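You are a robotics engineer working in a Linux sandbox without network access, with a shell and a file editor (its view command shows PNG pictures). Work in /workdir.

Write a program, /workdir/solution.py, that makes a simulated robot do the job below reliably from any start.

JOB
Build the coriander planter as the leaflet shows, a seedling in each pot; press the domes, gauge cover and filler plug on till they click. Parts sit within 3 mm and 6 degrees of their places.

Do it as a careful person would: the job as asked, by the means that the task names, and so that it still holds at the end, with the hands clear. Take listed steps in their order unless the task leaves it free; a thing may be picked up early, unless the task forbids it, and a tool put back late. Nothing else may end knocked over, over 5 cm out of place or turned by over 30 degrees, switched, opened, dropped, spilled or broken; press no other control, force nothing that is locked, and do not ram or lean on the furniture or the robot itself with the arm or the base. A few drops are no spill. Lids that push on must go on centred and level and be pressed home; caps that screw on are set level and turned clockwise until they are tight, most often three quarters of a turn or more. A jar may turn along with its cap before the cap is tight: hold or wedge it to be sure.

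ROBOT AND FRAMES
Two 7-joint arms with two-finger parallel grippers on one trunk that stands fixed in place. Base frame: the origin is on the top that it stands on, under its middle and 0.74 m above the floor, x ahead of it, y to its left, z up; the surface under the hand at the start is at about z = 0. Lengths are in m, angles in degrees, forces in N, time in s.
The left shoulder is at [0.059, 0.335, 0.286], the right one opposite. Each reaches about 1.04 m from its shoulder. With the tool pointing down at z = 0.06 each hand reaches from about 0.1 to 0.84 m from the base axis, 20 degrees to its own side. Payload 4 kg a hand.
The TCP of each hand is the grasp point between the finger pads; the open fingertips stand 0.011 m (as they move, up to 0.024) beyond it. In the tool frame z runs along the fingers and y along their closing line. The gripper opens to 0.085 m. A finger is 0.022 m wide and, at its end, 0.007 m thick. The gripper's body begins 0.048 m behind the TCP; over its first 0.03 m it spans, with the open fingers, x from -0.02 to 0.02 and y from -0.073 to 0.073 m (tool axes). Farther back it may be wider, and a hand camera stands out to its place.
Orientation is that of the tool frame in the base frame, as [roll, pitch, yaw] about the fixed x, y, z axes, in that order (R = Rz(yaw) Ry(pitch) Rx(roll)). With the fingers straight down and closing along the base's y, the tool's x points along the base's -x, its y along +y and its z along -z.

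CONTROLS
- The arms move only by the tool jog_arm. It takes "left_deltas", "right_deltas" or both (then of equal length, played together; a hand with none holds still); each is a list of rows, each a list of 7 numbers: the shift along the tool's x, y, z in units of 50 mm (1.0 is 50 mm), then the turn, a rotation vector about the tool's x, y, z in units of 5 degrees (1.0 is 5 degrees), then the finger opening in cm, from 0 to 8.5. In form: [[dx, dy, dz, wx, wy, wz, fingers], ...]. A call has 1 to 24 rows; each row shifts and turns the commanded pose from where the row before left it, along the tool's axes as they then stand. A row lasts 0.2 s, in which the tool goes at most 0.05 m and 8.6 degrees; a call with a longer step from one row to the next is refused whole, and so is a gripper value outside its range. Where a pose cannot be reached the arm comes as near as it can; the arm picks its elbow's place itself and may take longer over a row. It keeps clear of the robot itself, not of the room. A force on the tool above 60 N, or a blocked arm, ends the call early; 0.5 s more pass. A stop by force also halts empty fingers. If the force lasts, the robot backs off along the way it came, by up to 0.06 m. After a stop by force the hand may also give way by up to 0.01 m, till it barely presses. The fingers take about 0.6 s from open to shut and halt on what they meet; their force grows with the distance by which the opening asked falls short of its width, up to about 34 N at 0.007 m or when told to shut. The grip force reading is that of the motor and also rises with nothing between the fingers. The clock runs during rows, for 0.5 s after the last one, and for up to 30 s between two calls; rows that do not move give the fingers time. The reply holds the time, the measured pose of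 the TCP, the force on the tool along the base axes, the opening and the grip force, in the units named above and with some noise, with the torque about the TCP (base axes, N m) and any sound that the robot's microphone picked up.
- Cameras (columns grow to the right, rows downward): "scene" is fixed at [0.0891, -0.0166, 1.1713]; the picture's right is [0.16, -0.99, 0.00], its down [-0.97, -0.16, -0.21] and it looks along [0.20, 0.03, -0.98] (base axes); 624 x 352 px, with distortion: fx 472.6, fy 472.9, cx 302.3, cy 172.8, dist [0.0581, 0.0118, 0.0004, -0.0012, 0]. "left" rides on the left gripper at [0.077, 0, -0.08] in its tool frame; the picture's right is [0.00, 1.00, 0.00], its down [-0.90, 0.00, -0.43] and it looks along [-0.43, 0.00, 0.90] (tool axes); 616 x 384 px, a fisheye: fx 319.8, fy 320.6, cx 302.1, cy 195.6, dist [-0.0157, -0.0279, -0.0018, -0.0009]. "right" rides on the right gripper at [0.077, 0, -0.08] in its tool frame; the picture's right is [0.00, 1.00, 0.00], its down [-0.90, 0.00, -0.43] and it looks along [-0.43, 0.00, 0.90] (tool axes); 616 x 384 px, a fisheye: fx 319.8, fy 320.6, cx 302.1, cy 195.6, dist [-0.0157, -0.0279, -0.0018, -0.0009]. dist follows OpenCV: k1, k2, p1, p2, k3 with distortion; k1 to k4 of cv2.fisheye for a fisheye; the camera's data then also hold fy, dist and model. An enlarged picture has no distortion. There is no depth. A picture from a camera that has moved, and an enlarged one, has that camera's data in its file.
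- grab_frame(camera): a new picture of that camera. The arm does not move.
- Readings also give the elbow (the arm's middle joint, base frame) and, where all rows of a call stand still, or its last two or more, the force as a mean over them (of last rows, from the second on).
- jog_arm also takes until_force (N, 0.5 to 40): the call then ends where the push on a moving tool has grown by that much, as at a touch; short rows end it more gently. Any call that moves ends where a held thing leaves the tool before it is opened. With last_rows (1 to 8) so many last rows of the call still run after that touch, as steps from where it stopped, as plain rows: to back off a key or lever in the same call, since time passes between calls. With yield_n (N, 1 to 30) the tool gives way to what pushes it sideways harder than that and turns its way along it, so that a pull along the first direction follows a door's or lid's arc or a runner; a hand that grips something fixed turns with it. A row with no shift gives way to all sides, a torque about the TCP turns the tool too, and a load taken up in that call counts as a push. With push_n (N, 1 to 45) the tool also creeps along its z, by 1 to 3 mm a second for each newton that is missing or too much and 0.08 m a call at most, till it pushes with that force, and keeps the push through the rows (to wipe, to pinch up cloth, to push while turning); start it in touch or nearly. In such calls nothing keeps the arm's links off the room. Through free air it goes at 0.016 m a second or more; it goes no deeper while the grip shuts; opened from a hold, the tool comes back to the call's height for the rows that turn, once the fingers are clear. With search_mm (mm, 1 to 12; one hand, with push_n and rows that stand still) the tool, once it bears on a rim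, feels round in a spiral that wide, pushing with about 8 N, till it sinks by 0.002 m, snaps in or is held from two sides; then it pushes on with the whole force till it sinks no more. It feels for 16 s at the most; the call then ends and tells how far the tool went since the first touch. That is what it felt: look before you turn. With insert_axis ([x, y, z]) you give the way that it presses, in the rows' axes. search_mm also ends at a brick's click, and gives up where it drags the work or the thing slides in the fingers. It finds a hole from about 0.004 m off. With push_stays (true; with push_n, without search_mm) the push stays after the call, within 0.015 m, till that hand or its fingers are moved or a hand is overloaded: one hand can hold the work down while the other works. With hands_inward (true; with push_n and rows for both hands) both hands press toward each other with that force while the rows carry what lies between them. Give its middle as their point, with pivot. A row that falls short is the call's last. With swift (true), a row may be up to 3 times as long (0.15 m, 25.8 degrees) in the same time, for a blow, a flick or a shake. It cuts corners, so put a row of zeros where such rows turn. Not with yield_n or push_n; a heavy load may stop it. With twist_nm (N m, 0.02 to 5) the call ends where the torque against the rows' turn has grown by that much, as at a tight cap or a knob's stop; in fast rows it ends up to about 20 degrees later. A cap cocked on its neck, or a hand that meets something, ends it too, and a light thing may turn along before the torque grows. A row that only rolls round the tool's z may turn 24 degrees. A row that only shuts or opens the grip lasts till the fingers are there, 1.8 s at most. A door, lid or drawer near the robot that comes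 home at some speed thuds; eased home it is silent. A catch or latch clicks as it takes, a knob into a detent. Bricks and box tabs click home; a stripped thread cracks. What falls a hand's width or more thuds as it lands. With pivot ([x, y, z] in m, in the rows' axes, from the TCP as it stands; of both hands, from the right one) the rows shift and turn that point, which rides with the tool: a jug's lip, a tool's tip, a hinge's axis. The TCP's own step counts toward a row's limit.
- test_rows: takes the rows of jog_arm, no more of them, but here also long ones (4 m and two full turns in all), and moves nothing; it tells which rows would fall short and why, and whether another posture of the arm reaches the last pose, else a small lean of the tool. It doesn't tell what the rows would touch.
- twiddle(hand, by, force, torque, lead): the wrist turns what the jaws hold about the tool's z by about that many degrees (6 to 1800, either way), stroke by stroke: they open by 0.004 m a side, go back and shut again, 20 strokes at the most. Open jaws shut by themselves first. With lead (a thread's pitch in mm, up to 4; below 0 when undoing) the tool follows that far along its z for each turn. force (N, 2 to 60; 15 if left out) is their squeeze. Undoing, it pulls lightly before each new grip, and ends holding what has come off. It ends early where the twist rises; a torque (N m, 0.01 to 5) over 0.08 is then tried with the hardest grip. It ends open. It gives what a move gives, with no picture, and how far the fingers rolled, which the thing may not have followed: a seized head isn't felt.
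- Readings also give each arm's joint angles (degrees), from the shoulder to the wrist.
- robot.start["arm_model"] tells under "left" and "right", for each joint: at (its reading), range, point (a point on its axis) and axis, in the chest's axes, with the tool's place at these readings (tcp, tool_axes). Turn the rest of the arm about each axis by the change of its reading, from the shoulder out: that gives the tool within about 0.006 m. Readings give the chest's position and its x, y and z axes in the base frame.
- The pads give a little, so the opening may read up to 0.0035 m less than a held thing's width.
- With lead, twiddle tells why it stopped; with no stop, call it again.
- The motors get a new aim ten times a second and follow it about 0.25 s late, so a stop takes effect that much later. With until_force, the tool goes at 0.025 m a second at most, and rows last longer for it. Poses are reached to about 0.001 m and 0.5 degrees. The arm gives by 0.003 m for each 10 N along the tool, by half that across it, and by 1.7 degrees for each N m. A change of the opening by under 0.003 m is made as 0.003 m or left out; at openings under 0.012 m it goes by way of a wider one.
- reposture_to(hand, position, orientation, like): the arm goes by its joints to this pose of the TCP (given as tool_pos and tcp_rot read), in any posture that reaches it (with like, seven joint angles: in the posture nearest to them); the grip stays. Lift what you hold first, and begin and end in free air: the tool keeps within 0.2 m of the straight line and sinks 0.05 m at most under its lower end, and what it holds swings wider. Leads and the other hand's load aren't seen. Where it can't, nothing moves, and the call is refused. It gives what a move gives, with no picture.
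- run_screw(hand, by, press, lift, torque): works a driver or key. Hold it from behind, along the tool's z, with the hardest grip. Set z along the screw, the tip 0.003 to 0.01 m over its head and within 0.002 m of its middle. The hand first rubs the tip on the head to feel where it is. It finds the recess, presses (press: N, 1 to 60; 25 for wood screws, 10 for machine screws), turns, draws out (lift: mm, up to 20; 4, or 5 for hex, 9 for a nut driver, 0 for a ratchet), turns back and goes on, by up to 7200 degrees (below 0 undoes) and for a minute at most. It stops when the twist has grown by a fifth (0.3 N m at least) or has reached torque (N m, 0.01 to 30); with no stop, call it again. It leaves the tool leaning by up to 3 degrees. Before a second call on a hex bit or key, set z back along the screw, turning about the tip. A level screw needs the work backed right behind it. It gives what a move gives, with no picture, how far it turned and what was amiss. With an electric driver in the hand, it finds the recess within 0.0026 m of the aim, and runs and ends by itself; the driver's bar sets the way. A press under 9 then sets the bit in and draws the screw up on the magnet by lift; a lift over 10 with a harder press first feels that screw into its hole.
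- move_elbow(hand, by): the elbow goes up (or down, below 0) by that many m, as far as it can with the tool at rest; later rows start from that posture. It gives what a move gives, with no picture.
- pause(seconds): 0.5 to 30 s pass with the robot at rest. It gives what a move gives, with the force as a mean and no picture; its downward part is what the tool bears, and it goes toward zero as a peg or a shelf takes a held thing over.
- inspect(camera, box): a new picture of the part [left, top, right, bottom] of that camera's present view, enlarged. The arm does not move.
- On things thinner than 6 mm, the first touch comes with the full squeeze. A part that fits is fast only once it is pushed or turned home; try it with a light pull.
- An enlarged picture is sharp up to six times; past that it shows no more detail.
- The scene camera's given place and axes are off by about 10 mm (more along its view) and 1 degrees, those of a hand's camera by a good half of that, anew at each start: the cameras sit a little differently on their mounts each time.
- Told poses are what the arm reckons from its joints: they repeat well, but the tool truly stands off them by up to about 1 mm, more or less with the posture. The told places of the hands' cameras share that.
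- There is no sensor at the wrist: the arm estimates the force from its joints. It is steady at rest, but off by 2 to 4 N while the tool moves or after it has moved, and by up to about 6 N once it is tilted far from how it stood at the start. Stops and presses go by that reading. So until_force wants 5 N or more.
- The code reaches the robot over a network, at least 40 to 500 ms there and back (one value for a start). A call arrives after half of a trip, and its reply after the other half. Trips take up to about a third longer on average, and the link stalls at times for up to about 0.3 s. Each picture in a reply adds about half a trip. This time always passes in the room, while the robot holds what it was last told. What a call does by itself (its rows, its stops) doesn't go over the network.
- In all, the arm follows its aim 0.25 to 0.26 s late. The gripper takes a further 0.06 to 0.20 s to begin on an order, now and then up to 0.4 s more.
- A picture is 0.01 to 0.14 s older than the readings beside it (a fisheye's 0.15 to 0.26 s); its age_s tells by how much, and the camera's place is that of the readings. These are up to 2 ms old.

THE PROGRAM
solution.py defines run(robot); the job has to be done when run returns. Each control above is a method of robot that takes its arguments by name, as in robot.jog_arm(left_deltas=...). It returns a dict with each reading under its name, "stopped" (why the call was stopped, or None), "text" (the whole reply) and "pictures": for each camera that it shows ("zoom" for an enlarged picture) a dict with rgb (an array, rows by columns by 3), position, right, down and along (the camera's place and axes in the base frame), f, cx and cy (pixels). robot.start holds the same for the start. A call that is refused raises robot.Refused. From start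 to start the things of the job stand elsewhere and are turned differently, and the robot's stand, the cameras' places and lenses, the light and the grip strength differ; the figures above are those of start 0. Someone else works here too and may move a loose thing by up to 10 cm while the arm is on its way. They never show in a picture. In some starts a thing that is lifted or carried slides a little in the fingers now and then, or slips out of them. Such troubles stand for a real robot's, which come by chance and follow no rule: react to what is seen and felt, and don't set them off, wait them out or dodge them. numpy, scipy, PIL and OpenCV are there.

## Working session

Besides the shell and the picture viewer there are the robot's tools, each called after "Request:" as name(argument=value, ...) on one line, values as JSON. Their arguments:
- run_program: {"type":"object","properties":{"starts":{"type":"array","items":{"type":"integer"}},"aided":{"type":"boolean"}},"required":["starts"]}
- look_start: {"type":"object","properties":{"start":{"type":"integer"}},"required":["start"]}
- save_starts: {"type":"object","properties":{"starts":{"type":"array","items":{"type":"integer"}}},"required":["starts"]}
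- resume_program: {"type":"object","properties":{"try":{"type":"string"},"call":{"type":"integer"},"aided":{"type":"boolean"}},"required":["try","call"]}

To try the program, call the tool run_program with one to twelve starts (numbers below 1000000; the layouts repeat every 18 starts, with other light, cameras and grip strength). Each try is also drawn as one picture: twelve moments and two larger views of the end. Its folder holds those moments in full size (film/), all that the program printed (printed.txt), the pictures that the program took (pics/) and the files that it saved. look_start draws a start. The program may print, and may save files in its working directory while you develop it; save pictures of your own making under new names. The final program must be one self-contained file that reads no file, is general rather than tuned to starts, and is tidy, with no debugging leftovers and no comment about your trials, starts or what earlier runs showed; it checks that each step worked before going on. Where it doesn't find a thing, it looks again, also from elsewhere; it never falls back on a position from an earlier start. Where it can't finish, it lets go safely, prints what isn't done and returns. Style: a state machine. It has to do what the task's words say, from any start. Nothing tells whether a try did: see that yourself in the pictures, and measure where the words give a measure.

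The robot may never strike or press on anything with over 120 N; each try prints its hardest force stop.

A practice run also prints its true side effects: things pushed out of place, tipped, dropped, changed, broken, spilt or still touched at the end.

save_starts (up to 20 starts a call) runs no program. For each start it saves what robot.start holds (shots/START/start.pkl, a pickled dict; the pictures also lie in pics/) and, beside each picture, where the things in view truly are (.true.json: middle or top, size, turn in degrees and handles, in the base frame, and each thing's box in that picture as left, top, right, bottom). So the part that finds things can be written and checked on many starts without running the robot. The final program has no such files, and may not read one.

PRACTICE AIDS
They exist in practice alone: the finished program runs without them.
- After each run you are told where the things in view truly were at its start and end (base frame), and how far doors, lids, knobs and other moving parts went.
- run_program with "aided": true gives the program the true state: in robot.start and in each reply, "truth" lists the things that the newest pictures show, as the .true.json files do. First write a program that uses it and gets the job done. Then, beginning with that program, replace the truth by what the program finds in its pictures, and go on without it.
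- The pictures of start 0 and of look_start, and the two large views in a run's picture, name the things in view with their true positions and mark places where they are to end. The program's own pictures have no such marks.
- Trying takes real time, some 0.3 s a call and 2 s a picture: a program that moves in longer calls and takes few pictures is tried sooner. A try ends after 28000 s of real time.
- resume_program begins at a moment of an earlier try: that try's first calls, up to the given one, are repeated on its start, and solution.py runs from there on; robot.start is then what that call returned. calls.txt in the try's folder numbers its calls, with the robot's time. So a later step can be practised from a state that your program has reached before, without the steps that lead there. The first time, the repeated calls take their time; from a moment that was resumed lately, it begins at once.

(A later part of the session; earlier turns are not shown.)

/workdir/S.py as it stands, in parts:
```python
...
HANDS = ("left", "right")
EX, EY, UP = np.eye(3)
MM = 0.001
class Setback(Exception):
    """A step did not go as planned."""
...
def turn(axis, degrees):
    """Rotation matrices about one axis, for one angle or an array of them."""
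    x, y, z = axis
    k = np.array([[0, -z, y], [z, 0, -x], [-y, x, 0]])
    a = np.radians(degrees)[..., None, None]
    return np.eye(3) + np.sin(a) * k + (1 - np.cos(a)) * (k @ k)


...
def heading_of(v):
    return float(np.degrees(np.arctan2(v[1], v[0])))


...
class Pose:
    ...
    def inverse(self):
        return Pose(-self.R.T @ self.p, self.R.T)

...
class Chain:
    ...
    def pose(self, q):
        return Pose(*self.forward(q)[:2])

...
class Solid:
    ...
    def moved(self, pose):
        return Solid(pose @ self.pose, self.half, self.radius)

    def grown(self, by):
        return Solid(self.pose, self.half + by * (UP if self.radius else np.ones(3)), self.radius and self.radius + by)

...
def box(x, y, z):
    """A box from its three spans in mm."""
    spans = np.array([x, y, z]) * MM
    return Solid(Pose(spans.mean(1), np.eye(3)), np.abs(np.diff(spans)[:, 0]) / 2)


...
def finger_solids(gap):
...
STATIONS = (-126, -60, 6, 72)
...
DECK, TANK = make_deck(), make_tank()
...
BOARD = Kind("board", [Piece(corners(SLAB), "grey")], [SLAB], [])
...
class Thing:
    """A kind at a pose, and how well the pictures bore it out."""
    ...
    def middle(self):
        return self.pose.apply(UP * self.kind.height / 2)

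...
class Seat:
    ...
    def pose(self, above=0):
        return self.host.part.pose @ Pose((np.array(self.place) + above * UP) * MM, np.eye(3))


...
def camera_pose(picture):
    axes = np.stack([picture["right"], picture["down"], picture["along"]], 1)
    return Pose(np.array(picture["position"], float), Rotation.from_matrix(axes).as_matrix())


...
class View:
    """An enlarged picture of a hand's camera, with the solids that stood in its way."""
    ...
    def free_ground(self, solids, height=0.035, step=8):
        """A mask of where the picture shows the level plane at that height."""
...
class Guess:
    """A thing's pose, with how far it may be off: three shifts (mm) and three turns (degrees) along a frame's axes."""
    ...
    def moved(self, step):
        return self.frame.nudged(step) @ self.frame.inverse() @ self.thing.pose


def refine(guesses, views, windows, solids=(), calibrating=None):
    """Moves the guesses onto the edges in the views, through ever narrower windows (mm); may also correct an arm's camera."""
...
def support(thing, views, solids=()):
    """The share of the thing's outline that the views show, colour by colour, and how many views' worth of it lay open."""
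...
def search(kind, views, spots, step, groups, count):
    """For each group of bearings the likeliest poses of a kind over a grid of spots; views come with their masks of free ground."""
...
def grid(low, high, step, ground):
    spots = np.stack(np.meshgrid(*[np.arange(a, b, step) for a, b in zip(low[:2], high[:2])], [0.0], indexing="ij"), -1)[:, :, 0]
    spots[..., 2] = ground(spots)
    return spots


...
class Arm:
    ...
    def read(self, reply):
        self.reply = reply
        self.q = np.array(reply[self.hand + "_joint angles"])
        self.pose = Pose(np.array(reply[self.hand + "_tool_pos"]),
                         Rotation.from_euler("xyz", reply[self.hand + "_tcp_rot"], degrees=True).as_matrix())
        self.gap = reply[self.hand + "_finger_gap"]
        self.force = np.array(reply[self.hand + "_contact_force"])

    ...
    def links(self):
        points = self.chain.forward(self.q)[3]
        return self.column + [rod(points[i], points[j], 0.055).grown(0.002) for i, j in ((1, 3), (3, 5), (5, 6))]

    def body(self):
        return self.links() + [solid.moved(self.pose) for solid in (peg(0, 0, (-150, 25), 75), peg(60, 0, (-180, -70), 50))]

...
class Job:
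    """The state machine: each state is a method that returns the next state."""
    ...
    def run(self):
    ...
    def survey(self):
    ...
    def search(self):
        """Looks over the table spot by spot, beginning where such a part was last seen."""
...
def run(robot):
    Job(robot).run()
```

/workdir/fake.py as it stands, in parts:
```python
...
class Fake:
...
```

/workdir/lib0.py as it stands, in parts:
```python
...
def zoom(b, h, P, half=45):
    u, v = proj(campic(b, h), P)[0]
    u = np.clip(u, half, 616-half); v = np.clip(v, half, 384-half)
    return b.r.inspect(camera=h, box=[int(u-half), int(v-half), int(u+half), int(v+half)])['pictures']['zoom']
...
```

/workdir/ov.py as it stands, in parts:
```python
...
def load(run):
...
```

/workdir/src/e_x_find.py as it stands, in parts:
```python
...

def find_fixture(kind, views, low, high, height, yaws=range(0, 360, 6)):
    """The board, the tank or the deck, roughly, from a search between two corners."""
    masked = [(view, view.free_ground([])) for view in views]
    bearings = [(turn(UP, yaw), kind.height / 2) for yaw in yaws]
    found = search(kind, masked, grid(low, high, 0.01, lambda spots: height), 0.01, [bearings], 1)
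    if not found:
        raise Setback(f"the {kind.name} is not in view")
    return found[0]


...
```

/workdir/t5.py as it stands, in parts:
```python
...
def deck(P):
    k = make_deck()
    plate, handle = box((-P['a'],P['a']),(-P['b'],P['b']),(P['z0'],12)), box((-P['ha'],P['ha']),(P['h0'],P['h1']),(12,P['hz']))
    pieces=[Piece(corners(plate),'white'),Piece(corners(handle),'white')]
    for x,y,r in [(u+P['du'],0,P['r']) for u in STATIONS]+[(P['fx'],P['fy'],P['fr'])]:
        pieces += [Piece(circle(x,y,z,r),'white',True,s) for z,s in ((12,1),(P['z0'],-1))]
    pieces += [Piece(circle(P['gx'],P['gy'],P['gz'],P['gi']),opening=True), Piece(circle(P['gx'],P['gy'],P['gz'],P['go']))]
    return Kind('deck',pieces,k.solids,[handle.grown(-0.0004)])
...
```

```bash
cd /workdir && cat mont.py; python3 - <<'E'
import cv2, glob, numpy as np
fs = sorted(glob.glob('runs/011_start25/pics/*zoom.png'))[:5]
ims = [cv2.imread(f) for f in fs]
print([i.shape for i in ims])
ims = [cv2.resize(i,(600,600)) for i in ims]+[cv2.resize(cv2.imread('runs/011_start25/pics/000_scene.png'),(600,338))]
ims[-1] = np.vstack([ims[-1], np.zeros((262,600,3),np.uint8)])
cv2.imwrite('/tmp/m.jpg', np.vstack([np.hstack(ims[:3]), np.hstack(ims[3:])]))
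E
cat t11.py
```

```text
import sys, cv2, numpy as np
def mont(files, out, cols=3, size=520, rot=False):
    ims=[]
    for f in files:
        im=cv2.imread(f) if isinstance(f,str) else f
        if rot: im=im[::-1,::-1].copy()
        s=size/im.shape[1]
        im=cv2.resize(im,(size,int(im.shape[0]*s)),interpolation=cv2.INTER_AREA if s<1 else cv2.INTER_CUBIC)
        if isinstance(f,str): cv2.putText(im,f.split('/')[-1][:-4],(5,18),0,0.55,(0,0,255),2)
        ims.append(im)
    H=max(i.shape[0] for i in ims)
    ims=[np.pad(i,((0,H-i.shape[0]),(0,0),(0,0))) for i in ims]
    while len(ims)%cols: ims.append(np.zeros_like(ims[0]))
    cv2.imwrite(out,np.vstack([np.hstack(ims[i:i+cols]) for i in range(0,len(ims),cols)]))
if __name__=='__main__':
    mont(sys.argv[4:], sys.argv[1], int(sys.argv[2]), abs(int(sys.argv[3])), int(sys.argv[3])<0)
[(616, 616, 3), (616, 616, 3), (616, 616, 3), (616, 616, 3), (616, 616, 3)]
from t6 import *
for run in sys.argv[1:]:
    scene, arms, views, robot = load(run)
    cor, poses = pickle.load(open(f'tmp/{run}_cal.pkl','rb'))
    for h in arms: arms[h].correction = cor[h]
    b,t,d = [Thing(k,Pose((l[0]+r[0])/2,l[1])) for k,l,r in zip((BOARD,TANK,DECK),poses['left'],poses['right'])]
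    t.pose = Pose(b.pose.p+(-0.07,0,0.012), turn(UP,-90))
    scene.board, scene.seats[0].part, scene.loose = b,t,[d]
    if len(views)>8: views = views[:4]+views[7:11]
    t0=time.time(); take_stock(scene, views, *[b.pose.apply((*c,0))[:2] for c in TABLE_TOP])
    L=int(run.split('start')[1])%18; T = truth(L); txt=[]
    for k in LYING:
        own=[th for th in scene.loose if th.kind is k]; txt.append(k.name.split()[-1][:4]+('!' if len(own)!=scene.wanted(k) else ''))
        for th in own:
            ds=[np.linalg.norm((np.array(o['centre'])-(th.middle+(0.019*th.pose.axis if k is SEEDLING else 0)))) for o in T if NAME.get(o['name']) is k]
            txt.append(f"{th.belief*100:.0f}{'L' if is_lying(th) else 'U' if th.pose.axis[2]>0 else 'I'}"+('' if ds and min(ds)<0.005 else '?'))
    print(L, f'{time.time()-t0:.0f}s', ' '.join(txt), flush=True)
    pickle.dump(dict(board=(b.pose.p,b.pose.R),fitted=[(t.pose.p,t.pose.R)],loose=[(t.kind.name,t.pose.p,t.pose.R,t.belief) for t in scene.loose]),open(f'scenes/{L}.pkl','wb'))
    mont([draw(v,scene.loose[1:],[],texts=[f'{t.belief:.2f}' for t in scene.loose[1:]]) for v in views],f'tmp/{run}.png',4,500)
```

View /tmp/m.jpg

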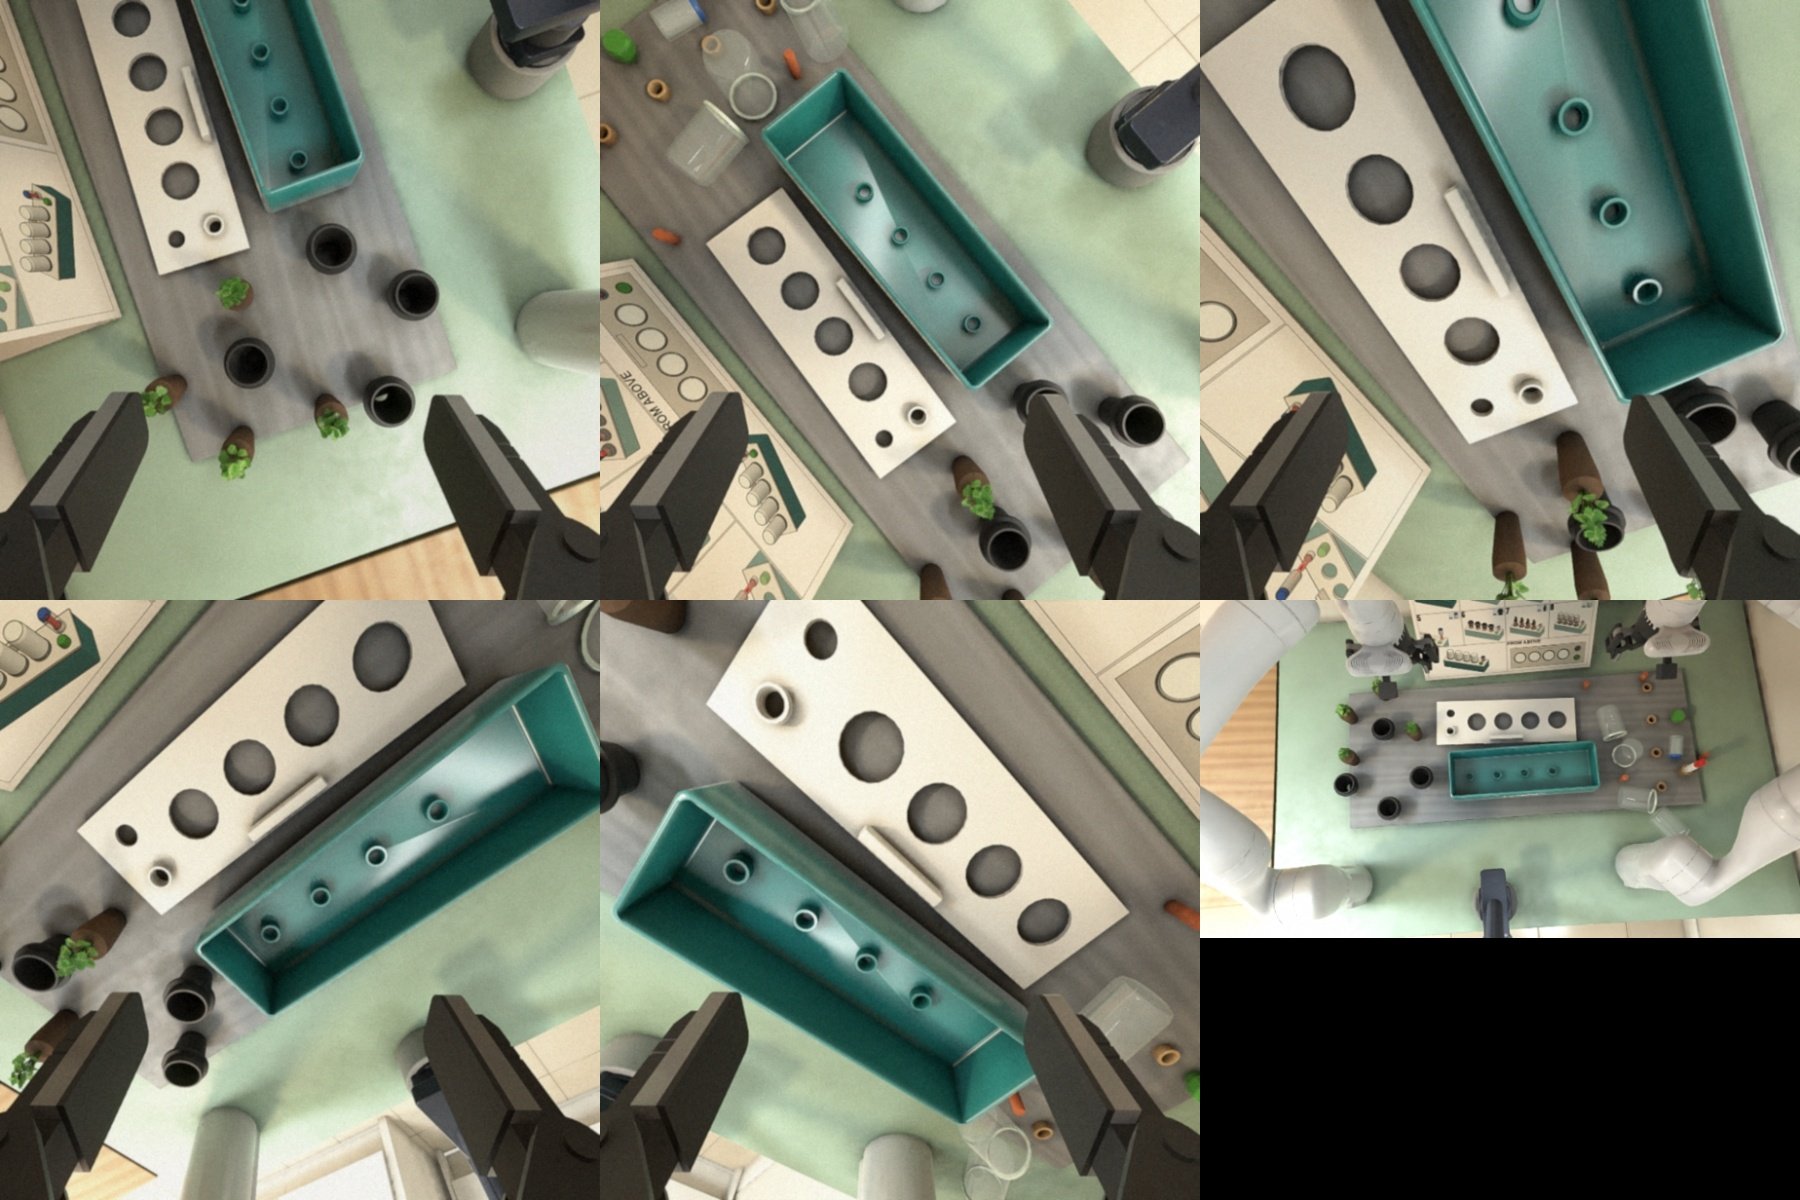

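```bash
cd /workdir && sed -n '/110.5 c47 cpu32\] RECOVER/,/120.2/p' runs/011_start18/log.txt | cut -c1-400; sed -n '47,53p' runs/011_start18/calls.txt | cut -c1-1500; cat t6.py | head -50
```

```text
[ 110.5 c47 cpu32] RECOVER right 
[ 110.5 c48 cpu32]     jog_arm {} [371.4, -237.7, 158.1] F [-1.5, 0.4, -0.3] gap 0.0119  right joints allow a turn about the tool's z of: [360.0, -100.0]
[ 112.2 c48 cpu32] RESET right 
[ 112.2 c49 cpu32]     jog_arm {} [592.2, -171.9, 112.9] F [-9.6, -3.0, 14.8] gap 0.0119  right joints allow a turn about the tool's z of: [360.0, -70.0]
[ 115.5 c49 cpu32] SETBACK reset the right arm stopped on its way (it fell short)
[ 115.5 c49 cpu32] RECOVER right 
[ 115.5 c50 cpu32]     jog_arm {} [595.1, -173.0, 158.0] F [-2.5, -0.3, -1.2] gap 0.0119  right joints allow a turn about the tool's z of: [350.0, -70.0]
[ 117.2 c50 cpu32] RESET right 
[ 117.2 c51 cpu32]     jog_arm {} [591.9, -172.5, 112.4] F [-7.4, -3.1, 13.4] gap 0.0119  right joints allow a turn about the tool's z of: [360.0, -70.0]
[ 118.7 c51 cpu32] SETBACK reset the right arm stopped on its way (it fell short)
[ 118.7 c51 cpu32] RECOVER right 
[ 118.7 c52 cpu32]     jog_arm {} [594.5, -173.1, 158.4] F [-1.9, 0.1, -0.1] gap 0.0119  right joints allow a turn about the tool's z of: [350.0, -70.0]
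[ 120.2 c52 cpu32] RESET right 
47 110.5 s jog_arm
48 112.2 s jog_arm
49 115.5 s jog_arm
50 117.2 s jog_arm
51 118.7 s jog_arm
52 120.2 s jog_arm
53 121.7 s jog_arm
from ov import *
import sys, os
def truth(layout):
    t=[]
    for f in glob.glob(f'shots/{layout}/pics/*.true.json'):
        d=json.load(open(f))
        for o in (d if isinstance(d,list) else d.get('things',d)): t.append(o)
    return t
NAME={'clay wick':WICK,'coriander seedling':SEEDLING,'gauge float':FLOAT,'plant dome':DOME,'plant pot':POT}
def setup(run):
    scene, arms, views, robot = load(run)
    cor, poses = pickle.load(open(f'tmp/{run}_cal.pkl','rb'))
    for h in arms: arms[h].correction = cor[h]
    b,t,d = [Thing(k,Pose((l[0]+r[0])/2,l[1])) for k,l,r in zip((BOARD,TANK,DECK),poses['left'],poses['right'])]
    t.pose = Pose(b.pose.p+(-0.07,0,0.012), turn(UP,-90))
    scene.board, scene.tank, scene.deck = b,t,d
    return scene, arms, views
if __name__=='__main__':
  for run in sys.argv[1:]:
    scene, arms, views = setup(run)
    if len(views)>8: views = views[:4]+views[7:11]
    c = scene.board.pose.p; t=time.time()
    chosen, found = find_parts(NEEDED, views, ((-0.06,c[1]-0.59),(c[0]+0.37,c[1]+0.58)), scene)
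    T = truth(int(run.split('start')[1])%18)
    print(run, f'{time.time()-t:.0f}s', len(chosen))
    for k in NEEDED:
        txt=[]
        for th in chosen:
            if th.kind is k:
                ds=[np.linalg.norm((np.array(o['centre'])-(th.middle+(0.019*th.pose.axis if k is SEEDLING else 0)))) for o in T if NAME.get(o['name']) is k]
                txt.append(f"{th.share:.2f}{'L' if is_lying(th) else 'U' if th.pose.axis[2]>0 else 'I'}"+(f"/{min(ds)*1000:.0f}" if ds and min(ds)<0.02 else '/?'))
        rest=[s for s,th in found if th.kind is k and not any(np.linalg.norm(th.middle-o.middle)<0.02 and o.kind is k for o in chosen)]
        print('   ',k.name, ' '.join(txt), ' next %.2f'%max(rest+[0]), 'MISSING' if len(txt)<NEEDED[k] else '')
    if os.environ.get('V'):
        for sh,th in found:
            if th.kind.name in os.environ['V']: print(th.kind.name, round(sh,2), th.middle.round(3), th.pose.axis.round(2))
    pickle.dump([(t.kind.name,t.pose.p,t.pose.R,t.share) for t in chosen], open(f'tmp/{run}_parts.pkl','wb'))
    mont([draw(v,chosen,scene.solids()[1:],texts=[f'{t.share:.2f}' for t in chosen]) for v in views],f'tmp/{run}.png',4,500)
```

```bash
cd /workdir && ls -l --time-style=full-iso solution.py runs/011_start*/log.txt runs/011_start*/solution.py runs/011_start25/pics/004_zoom.png | cut -c30-; cat ov.py; cat fake.py; cat plan_test.py
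```

```text
19 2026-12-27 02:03:27.130561353 +0000 runs/011_start18/log.txt
99 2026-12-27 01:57:23.858016941 +0000 runs/011_start18/solution.py
74 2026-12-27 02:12:51.554114610 +0000 runs/011_start21/log.txt
99 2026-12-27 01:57:24.034325877 +0000 runs/011_start21/solution.py
11 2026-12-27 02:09:23.209363756 +0000 runs/011_start25/log.txt
22 1970-01-01 00:00:00.000000000 +0000 runs/011_start25/pics/004_zoom.png
99 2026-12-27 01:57:23.957265972 +0000 runs/011_start25/solution.py
99 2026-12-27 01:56:40.339319364 +0000 solution.py
"""Offline helpers on saved surveys."""
import pickle, time, glob, json, cv2, numpy as np
from S import *
import fake
from mont import mont
def load(run):
    d = pickle.load(open(f'/workdir/runs/{run}/survey.pkl','rb'))
    scene = Scene(); robot = fake.Fake(d['start'])
    arms = {h: Arm(robot,h,scene) for h in HANDS}; arms['left'].other, arms['right'].other = arms['right'], arms['left']
    views = []
    for v in d['views']:
        for h in HANDS: arms[h].q = v['q'][h]; arms[h].pose = arms[h].chain.pose(v['q'][h])
        a = arms[v['hand']]; a.pose = Pose(*v['pose'])
        views.append(View(v['picture'], a, [s.moved(a.pose).grown(0.002) for s in finger_solids(v['gap'])] + [s.grown(0.008) for s in a.links()[:3] + a.other.body()]))
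        views[-1].rgb = v['picture']['rgb']
    return scene, arms, views, robot
COL = {'wick':(0,0,255),'float':(255,0,255),'filler plug':(0,255,255),'gauge cover':(255,255,0),'pot':(0,255,0),'seedling':(255,128,0),'dome':(0,128,255)}
def draw(view, things, solids=(), s=1, normals=False, gain=None, texts=None):
    im = view.rgb[:,:,::-1].astype(np.float32); im = np.clip(im*(gain or max(1,120/im.mean())),0,255).astype(np.uint8)
    im = cv2.resize(im,None,fx=s,fy=s,interpolation=cv2.INTER_CUBIC)
    for k,t in enumerate(things):
        eye = view.camera.p
        P,T,_ = outline(t.kind, t.pose.local(eye), 60 if t.kind.round and s==1 and view.f<600 else 200); P = t.pose.apply(P); keep = ~hidden(view.blockers+list(solids),P,eye)
        uv = (view.project(P[keep])+0.5)*s-0.5
        c = COL.get(t.kind.name,(0,0,255))
        if not len(uv): continue
        N = view.normals(P[keep], T[keep]@t.pose.R.T)
        for (u,v),n in zip(uv,N):
            if abs(u)<5000 and abs(v)<5000:
                cv2.circle(im,(int(u*8),int(v*8)),7,c,-1,cv2.LINE_AA,3)
                if normals: cv2.line(im,(int(u),int(v)),(int(u+6*n[0]),int(v+6*n[1])),c,1)
        if texts and np.abs(uv.mean(0)).max()<5000: cv2.putText(im,texts[k],tuple(int(x) for x in uv.mean(0)),0,0.45,(255,255,255),1)
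    return im
"""Kinematic stand-in for the robot."""
import pickle, numpy as np
from S import *
class Fake:
    class Refused(Exception): pass
    def __init__(s, start):
        s.start = pickle.load(open(f'/workdir/shots/{start}/start.pkl','rb')) if isinstance(start,int) else start
        s.ch = {h: Chain(s.start,h) for h in HANDS}; s.q = {h: np.array(s.start[h+'_joint angles']) for h in HANDS}
        s.gap = {h: 0.085 for h in HANDS}; s.t = 0; s.n = 0; s.nrep = 0
    def reply(s):
        r = dict(stopped=None, text='', time_s=round(s.t,1))
        for h in HANDS:
            P = s.ch[h].pose(s.q[h])
            r.update({h+'_joint angles': s.q[h].round(1), h+'_tool_pos': P.p, h+'_tcp_rot': Rotation.from_matrix(P.R).as_euler('xyz',degrees=True), h+'_finger_gap': s.gap[h], h+'_contact_force':[0,0,0]})
        return r
    def jog_arm(s, left_deltas=None, right_deltas=None, **kw):
        h = 'left' if left_deltas else 'right'; rows = left_deltas or right_deltas
        P = s.ch[h].pose(s.q[h]); assert len(rows) <= 24
        for r in rows:
            r = np.array(r); assert np.linalg.norm(r[:3]) <= 1 and np.linalg.norm(r[3:6])*5 <= 8.6, r
            P = P.nudged([*(r[:3]*0.05), *np.radians(r[3:6]*5)]); s.q[h] = s.ch[h].settle(s.q[h], P.p, P.R)[0]; s.gap[h] = r[6]/100
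        s.t += 0.2*len(rows)+0.7; s.n += 1
        return s.reply()
    def reposture_to(s, hand, position, orientation, like):
        s.t += max(3, np.abs(s.q[hand]-like).max()/20); s.q[hand] = np.array(like); s.nrep += 1
        return s.reply()
    def inspect(s, camera, box): return dict(pictures=dict(zoom={}))
    def test_rows(s, **kw): return dict(text='every row is in reach')
"""Planning-only test: kinematic robot, perfect vision, scene from a pickle."""
import sys, time, pickle, glob, numpy as np, S, fake
from S import *
KINDS={k.name:k for k in list(LYING)+[DECK]}
class FV:
    blockers=[]
    def frames(s,*a): return True
def scene_of(layout):
    import os
    f=f'scenes/{layout}.pkl'
    return pickle.load(open(f,'rb'))
def test(layout, verbose=False):
    d=scene_of(layout); robot=fake.Fake(layout); j=Job(robot); log=[]
    S.take_stock=lambda *a:None; Arm.snap=lambda *a:FV()
    S.fit_resting=lambda t,*a:Thing(t.kind,t.pose,0.9); S.right_way_round=lambda t,*a:t
    S.refine=lambda gs,*a,**k:[Thing(g.thing.kind,g.thing.pose) for g in gs]; S.support=lambda *a:(0.9,1)
    if hasattr(S,'find_fixture'): S.find_fixture=lambda kind,*a: {BOARD:Thing(BOARD,Pose(*d['board'])),TANK:Thing(TANK,Pose(*d['fitted'][0])),DECK:[Thing(DECK,Pose(p,R)) for n,p,R,b in d['loose'] if n=='deck'][0]}[kind]
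    survey=j.survey
    def sv():
        r=survey(); j.scene.loose=[Thing(KINDS[n],Pose(p,R),0.9) for n,p,R,b in d['loose']]; return r
    j.survey=sv
    jog=robot.jog_arm
    def jog2(**kw):
        r=jog(**kw)
        for a in j.arms:
            if robot.gap[a.hand]<0.009:
                P=a.chain.pose(robot.q[a.hand]); w=a.hold.width if a.load else min(holds(j.part),key=lambda h:apart(h.tool,P)[0]*500+apart(h.tool,P)[1]).width
                r[a.hand+'_finger_gap']=w
        r['text']='click'
        return r
    robot.jog_arm=jog2
    rep=robot.reposture_to
    def rep2(**kw):
        r=rep(**kw)
        for a in j.arms:
            if a.load: r[a.hand+'_finger_gap']=a.hold.width
        return r
    robot.reposture_to=rep2
    g=j.grasp
    def g2():
        r=g()
        if j.arm.load: log.append(f"{j.part.kind.name[:2]}{j.arm.hand[0].upper()}{'' if r is State.CARRY else '~'}{j.arm.hold.cost:.1f}")
        return r
    j.grasp=g2
    def search():
        print('  missing', j.seat.kind.name); j.seat.part=Thing(j.seat.kind,j.seat.pose()); return State.CHOOSE
    j.search=search
    t=time.time(); j.run()
    print(f'layout {layout}: robot {robot.t:.0f}s calls {robot.n} rep {robot.nrep} cpu {time.time()-t:.0f}s setbacks {j.setbacks} |',' '.join(log), flush=True)
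if __name__=='__main__':
    for l in sys.argv[1:]: test(int(l))
```

```bash
cd /workdir && cat runs/011_start25/pics/004_zoom.json; cat build.py; ls shots; ls runs; cat > ld.py <<'E'
"""Loads the zoom pictures of a run as views."""
import json, glob, pickle, os, time, cv2, numpy as np
from S import *
import fake
from mont import mont
def load_run(run, hands=None, upto=None):
    n = int(run.split('start')[1]); robot = fake.Fake(n % 18)
    job = Job(robot); arms = {a.hand: a for a in job.arms}
    meta = pickle.load(open(f'runs/{run}/views.pkl','rb')) if os.path.exists(f'runs/{run}/views.pkl') else None
    views = []
    for i, f in enumerate(sorted(glob.glob(f'runs/{run}/pics/*zoom.json'))[:upto]):
        d = json.load(open(f)); d['rgb'] = cv2.imread(f[:-4]+'png')[:, :, ::-1]
        if meta:
            if i >= len(meta): break
            m = meta[i]
            for h in HANDS: arms[h].q = m['q'][h]; arms[h].pose = arms[h].chain.pose(m['q'][h])
            a = arms[m['hand']]; a.pose = Pose(*m['pose']); gap = m['gap']
            extra = [s.grown(0.008) for s in a.links()[:3] + a.other.body()]
        else:
            a = arms[hands(i)]; a.pose = camera_pose(d) @ a.mount.inverse(); gap = 0.085; extra = []; m = {}
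        v = View(d, a, [s.moved(a.pose).grown(0.002) for s in finger_solids(gap)] + extra); v.rgb = d['rgb']; v.meta = m; v.file = f
        views.append(v)
    return job, arms, views
from ov import draw
E
```

```text
{"position": [0.3594, 0.2001, 0.4402], "right": [-0.9391, 0.3435, -0.001], "down": [0.3435, 0.9391, 0.0053], "along": [0.0028, 0.0046, -1.0], "f": 359.6, "cx": 293.8, "cy": 316.5, "age_s": 0.241}import sys, glob
parts = sorted(glob.glob('/workdir/src/[a-z]_*.py'))
def source(extra=None): return ''.join(open(f).read() for f in parts + ([extra] if extra else []))
if __name__ == '__main__':
    open('/workdir/solution.py', 'w').write(source(sys.argv[1] if len(sys.argv) > 1 else None))
    open('/workdir/S.py', 'w').write(source())
0
1
10
11
12
13
14
15
16
17
2
3
4
5
6
7
8
9
002_start1
003_start5
004_start5
005_start5
006_start5
007_start5
008_start0
008_start1
008_start2
008_start3
008_start4
008_start5
009_start10
009_start11
009_start12
009_start13
009_start14
009_start15
009_start16
009_start17
009_start6
009_start7
009_start8
009_start9
010_start21
010_start25
011_start18
011_start21
011_start25
```

```bash
cd /workdir && python3 - <<'E'
import re
p='src/e_x_find.py'; s=open(p).read()
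a=s.index('def find_fixture')
s=s[:a]+'''def find_fixture(kind, views, middle, reach, height, solids=(), yaws=range(0, 360, 6)):
    """The board, the tank or the deck, roughly, from a search round a point."""
    masked = [(view, view.free_ground(list(solids))) for view in views]
    bearings = [(turn(UP, yaw), kind.height / 2) for yaw in yaws]
    found = search(kind, masked, grid(middle[:2] - reach, middle[:2] + reach, 0.01, lambda spots: height), 0.01, [bearings], 1)
    if not found:
        raise Setback(f"the {kind.name} is not in view")
    return found[0]


def level_guess(thing, spread=20):
    return Guess(thing, thing.pose, (spread, spread, 0.5, 0.1, 0.1, spread / 4))


def right_way_round(thing, views, solids=()):
    """The tank or the deck fitted to the views, as it is or end for end about its own middle or that of its stations."""
    ways = [Pose(np.zeros(3), np.eye(3))] + [Pose(2 * about * MM * EX, turn(UP, 180)) for about in (0, np.mean(STATIONS))]
    fits = [refine([level_guess(Thing(thing.kind, thing.pose @ way))], views, (20, 12, 7, 4, 2, 1.5), solids)[0] for way in ways]
    for fit in fits:
        fit.belief = support(fit, views, solids)[0]
    return max(fits, key=lambda fit: fit.belief)


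def calibrate(arm, views, fixtures):
    """Finds how the hand's camera sits, and the fixtures' poses with it."""
    for windows in ((20, 12, 7, 4, 2), (12, 7, 4, 2, 1.5), (4, 2, 1.5, 1.5)):
        fixtures = refine([level_guess(fixture) for fixture in fixtures], views, windows, calibrating=arm)
        fixtures = [right_way_round(fixture, views) for fixture in fixtures]
    return fixtures


def bounds(thing):
    """A box round the whole of a thing."""
    points = np.vstack([piece.points for piece in thing.kind.pieces])
    return box(*np.stack([points.min(0), points.max(0)], 1) / MM).moved(thing.pose)


def find_board(views, fixtures):
    """The board under the tank and the deck."""
    solids = [bounds(fixture).grown(0.012) for fixture in fixtures]
    board = find_fixture(BOARD, views, np.mean([fixture.middle for fixture in fixtures], 0), 0.11, 0, solids, range(-6, 7, 2))
    return refine([level_guess(board)], views, (15, 8, 4, 2), solids)[0]
'''
open(p,'w').write(s)
E
python3 build.py && cat > t13.py <<'E'
from ld import *
import sys, ov
for run in sys.argv[1:]:
    if os.path.exists(f'runs/{run}/survey.pkl'):
        sc, arms, views, _ = ov.load(run)
        L = [v for v in views if v.arm.hand=='left']; R = [v for v in views if v.arm.hand=='right']
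        L = L[:4] if len(L)<=4 else L[-3:]+L[:2]; R = R[:4] if len(R)<=4 else R[-3:]+R[:2]
    else:
        job, arms, views = load_run(run, lambda i: 'left' if i<9 else 'right', 18); L, R = views[:5], views[9:14]
    t=time.time()
    fx = [find_fixture(k, L, np.array([0.36,0]), 0.25, 0.012) for k in (TANK, DECK)]
    fx = calibrate(arms['left'], L, fx); b = find_board(L, fx); fr = calibrate(arms['right'], R, fx)
    d = lambda t: f"{np.round(t.pose.p*1000,1).tolist()} y{heading_of(t.pose.R[:,0]):.1f} b{t.belief:.2f}"
    print(run, f'{time.time()-t:.0f}s', len(L), 'B', d(b), 'T', d(fx[0]), 'D', d(fx[1]), '| R-L', np.round((fr[0].pose.p-fx[0].pose.p)*1000,1), np.round((fr[1].pose.p-fx[1].pose.p)*1000,1), f'{fr[1].belief:.2f}', flush=True)
E
export OMP_NUM_THREADS=1 OPENBLAS_NUM_THREADS=1; (timeout 500 python3 t13.py 011_start18 011_start21 011_start25 008_start{0,1,2,3,4,5} > /tmp/a.txt 2>&1 & timeout 500 python3 t13.py 009_start{6,7,8,9,11,12,14,15,16,17} > /tmp/b.txt 2>&1; wait); cat /tmp/a.txt /tmp/b.txt
```

```text
011_start18 8s 5 B [358.0, 15.4, -0.0] y0.0 b0.00 T [289.9, 16.1, 11.5] y-90.0 b0.53 D [438.5, 48.5, 13.0] y97.7 b0.92 | R-L [ 0.6 -0.6 -0. ] [ 0.4 -0.4 -0.1] 0.92
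011_start21 7s 5 B [361.3, 18.3, 0.0] y-0.4 b0.00 T [291.7, 16.2, 11.0] y-89.9 b0.55 D [455.9, 15.6, 12.9] y-90.0 b0.95 | R-L [-1.1 -0.1  0.2] [-0.6  0.3 -0.4] 0.93
011_start25 7s 5 B [358.2, -85.7, 0.0] y0.1 b0.00 T [290.2, -85.0, 11.8] y-89.9 b0.51 D [423.8, -55.3, 13.0] y87.4 b0.93 | R-L [ 0.3  0.5 -0.3] [0.5 0.3 0.2] 0.94
008_start0 6s 4 B [358.9, 12.1, -0.1] y-0.1 b0.00 T [288.8, 13.2, 12.3] y-90.2 b0.74 D [438.0, 45.8, 12.0] y97.5 b0.92 | R-L [ 0.9  3.  -0.2] [0.3 3.7 0.3] 0.92
008_start1 6s 4 B [357.6, 12.7, -0.1] y-0.4 b0.00 T [287.8, 12.7, 12.3] y-90.4 b0.70 D [416.3, 59.6, 11.8] y-89.7 b0.91 | R-L [0.9 3.6 0.1] [0.1 3.7 0.2] 0.90
008_start2 6s 4 B [307.8, -37.4, 0.0] y-0.4 b0.00 T [239.6, -37.3, 11.8] y-90.2 b0.68 D [403.7, -37.1, 12.1] y-90.3 b0.90 | R-L [ 0.   3.7 -0. ] [1.3 3.5 0.3] 0.91
008_start3 6s 4 B [360.6, 13.8, -0.1] y-0.1 b0.00 T [289.8, 15.0, 12.5] y-90.0 b0.73 D [454.5, 15.1, 11.8] y-90.1 b0.91 | R-L [ 0.2 -0.   0.1] [ 0.3 -0.1  0.1] 0.94
008_start4 6s 4 B [360.3, -87.1, -0.1] y-0.1 b0.00 T [289.8, -85.5, 12.3] y-89.8 b0.80 D [454.3, -85.3, 11.7] y-90.0 b0.86 | R-L [ 0.7  2.5 -0.1] [ 1.2  2.5 -0. ] 0.91
008_start5 6s 4 B [358.8, 12.3, -0.1] y-0.2 b0.00 T [289.1, 12.1, 12.0] y-90.1 b0.66 D [454.2, 12.7, 11.9] y-90.2 b0.88 | R-L [1.6 6.  0.1] [1.7 4.9 0.2] 0.92
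009_start6 8s 5 B [358.9, -87.6, -0.1] y-0.0 b0.00 T [290.4, -85.6, 12.6] y-90.0 b0.60 D [455.1, -85.6, 12.1] y-90.1 b0.91 | R-L [-0.8  1.   0.2] [-0.5  1.  -0.2] 0.90
009_start7 8s 5 B [359.1, -85.9, 0.0] y0.1 b0.00 T [290.9, -83.9, 12.3] y-89.8 b0.57 D [424.7, -54.5, 12.3] y87.4 b0.92 | R-L [-1. -0.  0.] [-0.7 -0.4 -0.1] 0.91
009_start8 7s 5 B [309.2, -87.7, 0.0] y0.2 b0.00 T [239.8, -86.0, 12.5] y-89.8 b0.67 D [405.0, -85.2, 12.0] y-89.8 b0.91 | R-L [ 0.3  1.8 -0.7] [0.3 0.2 0.9] 0.90
009_start9 7s 5 B [358.7, 15.1, -0.0] y-0.0 b0.00 T [289.9, 16.2, 12.0] y-90.0 b0.66 D [454.7, 16.1, 12.5] y-90.1 b0.91 | R-L [1.1 1.  0.2] [ 1.5  1.2 -0. ] 0.94
009_start11 7s 5 B [359.0, 15.0, -0.1] y-0.1 b0.00 T [290.4, 15.6, 12.3] y-90.1 b0.62 D [467.3, 35.6, 12.9] y96.2 b0.90 | R-L [ 1.5  0.2 -0.2] [ 0.9 -0.6  0.2] 0.93
009_start12 8s 5 B [357.7, 13.6, -0.2] y-0.1 b0.00 T [289.4, 15.6, 11.3] y-90.5 b0.64 D [436.2, 45.1, 13.1] y84.3 b0.92 | R-L [ 1.1 -0.2  0.2] [ 1.  -0.1 -0. ] 0.90
009_start14 8s 5 B [359.6, 14.7, -0.1] y0.0 b0.00 T [290.8, 15.5, 12.4] y-89.8 b0.66 D [455.7, 15.8, 12.0] y-89.9 b0.91 | R-L [ 2.7 -0.2 -0.2] [ 2.6 -1.6  0.1] 0.89
009_start15 8s 5 B [359.0, -85.6, -0.0] y0.1 b0.00 T [290.0, -83.9, 12.7] y-90.0 b0.66 D [454.9, -83.8, 12.2] y-90.1 b0.93 | R-L [-0.8 -0.9  0.3] [-0.8 -0.8 -0.3] 0.89
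009_start16 7s 5 B [358.4, 15.1, -0.1] y-0.3 b0.00 T [290.1, 15.2, 11.8] y-89.8 b0.62 D [455.4, 15.6, 12.6] y-89.9 b0.90 | R-L [ 1.6 -0.8 -0.1] [ 0.4 -2.2  0.1] 0.86
009_start17 7s 5 B [359.0, 14.0, -0.1] y0.0 b0.00 T [290.1, 14.9, 12.3] y-90.0 b0.63 D [455.1, 15.1, 12.5] y-90.0 b0.90 | R-L [ 0.5  0.6 -0.1] [-0.2  0.3  0.3] 0.91
```

```bash
cd /workdir && ls runs/011_start25/*.jpg | xargs -n1 basename | tr '\n' ' '; python3 mont.py /tmp/m.png 3 520 runs/011_start25/o{050,052,098,108,110,118}*.jpg 2>&1 | tail -1; ls runs/011_start25/o{050,052,098,108,110}*.jpg && python3 mont.py /tmp/m.png 3 520 runs/011_start25/o{050,052,098,108,110,059}*.jpg
```

```text
o040_look.jpg o050_hand.jpg o052_hand.jpg o059_look.jpg o069_hand.jpg o071_hand.jpg o078_look.jpg o088_hand.jpg o090_hand.jpg o098_look.jpg o108_hand.jpg o110_hand.jpg AttributeError: 'NoneType' object has no attribute 'shape'
runs/011_start25/o050_hand.jpg
runs/011_start25/o052_hand.jpg
runs/011_start25/o098_look.jpg
runs/011_start25/o108_hand.jpg
runs/011_start25/o110_hand.jpg
```

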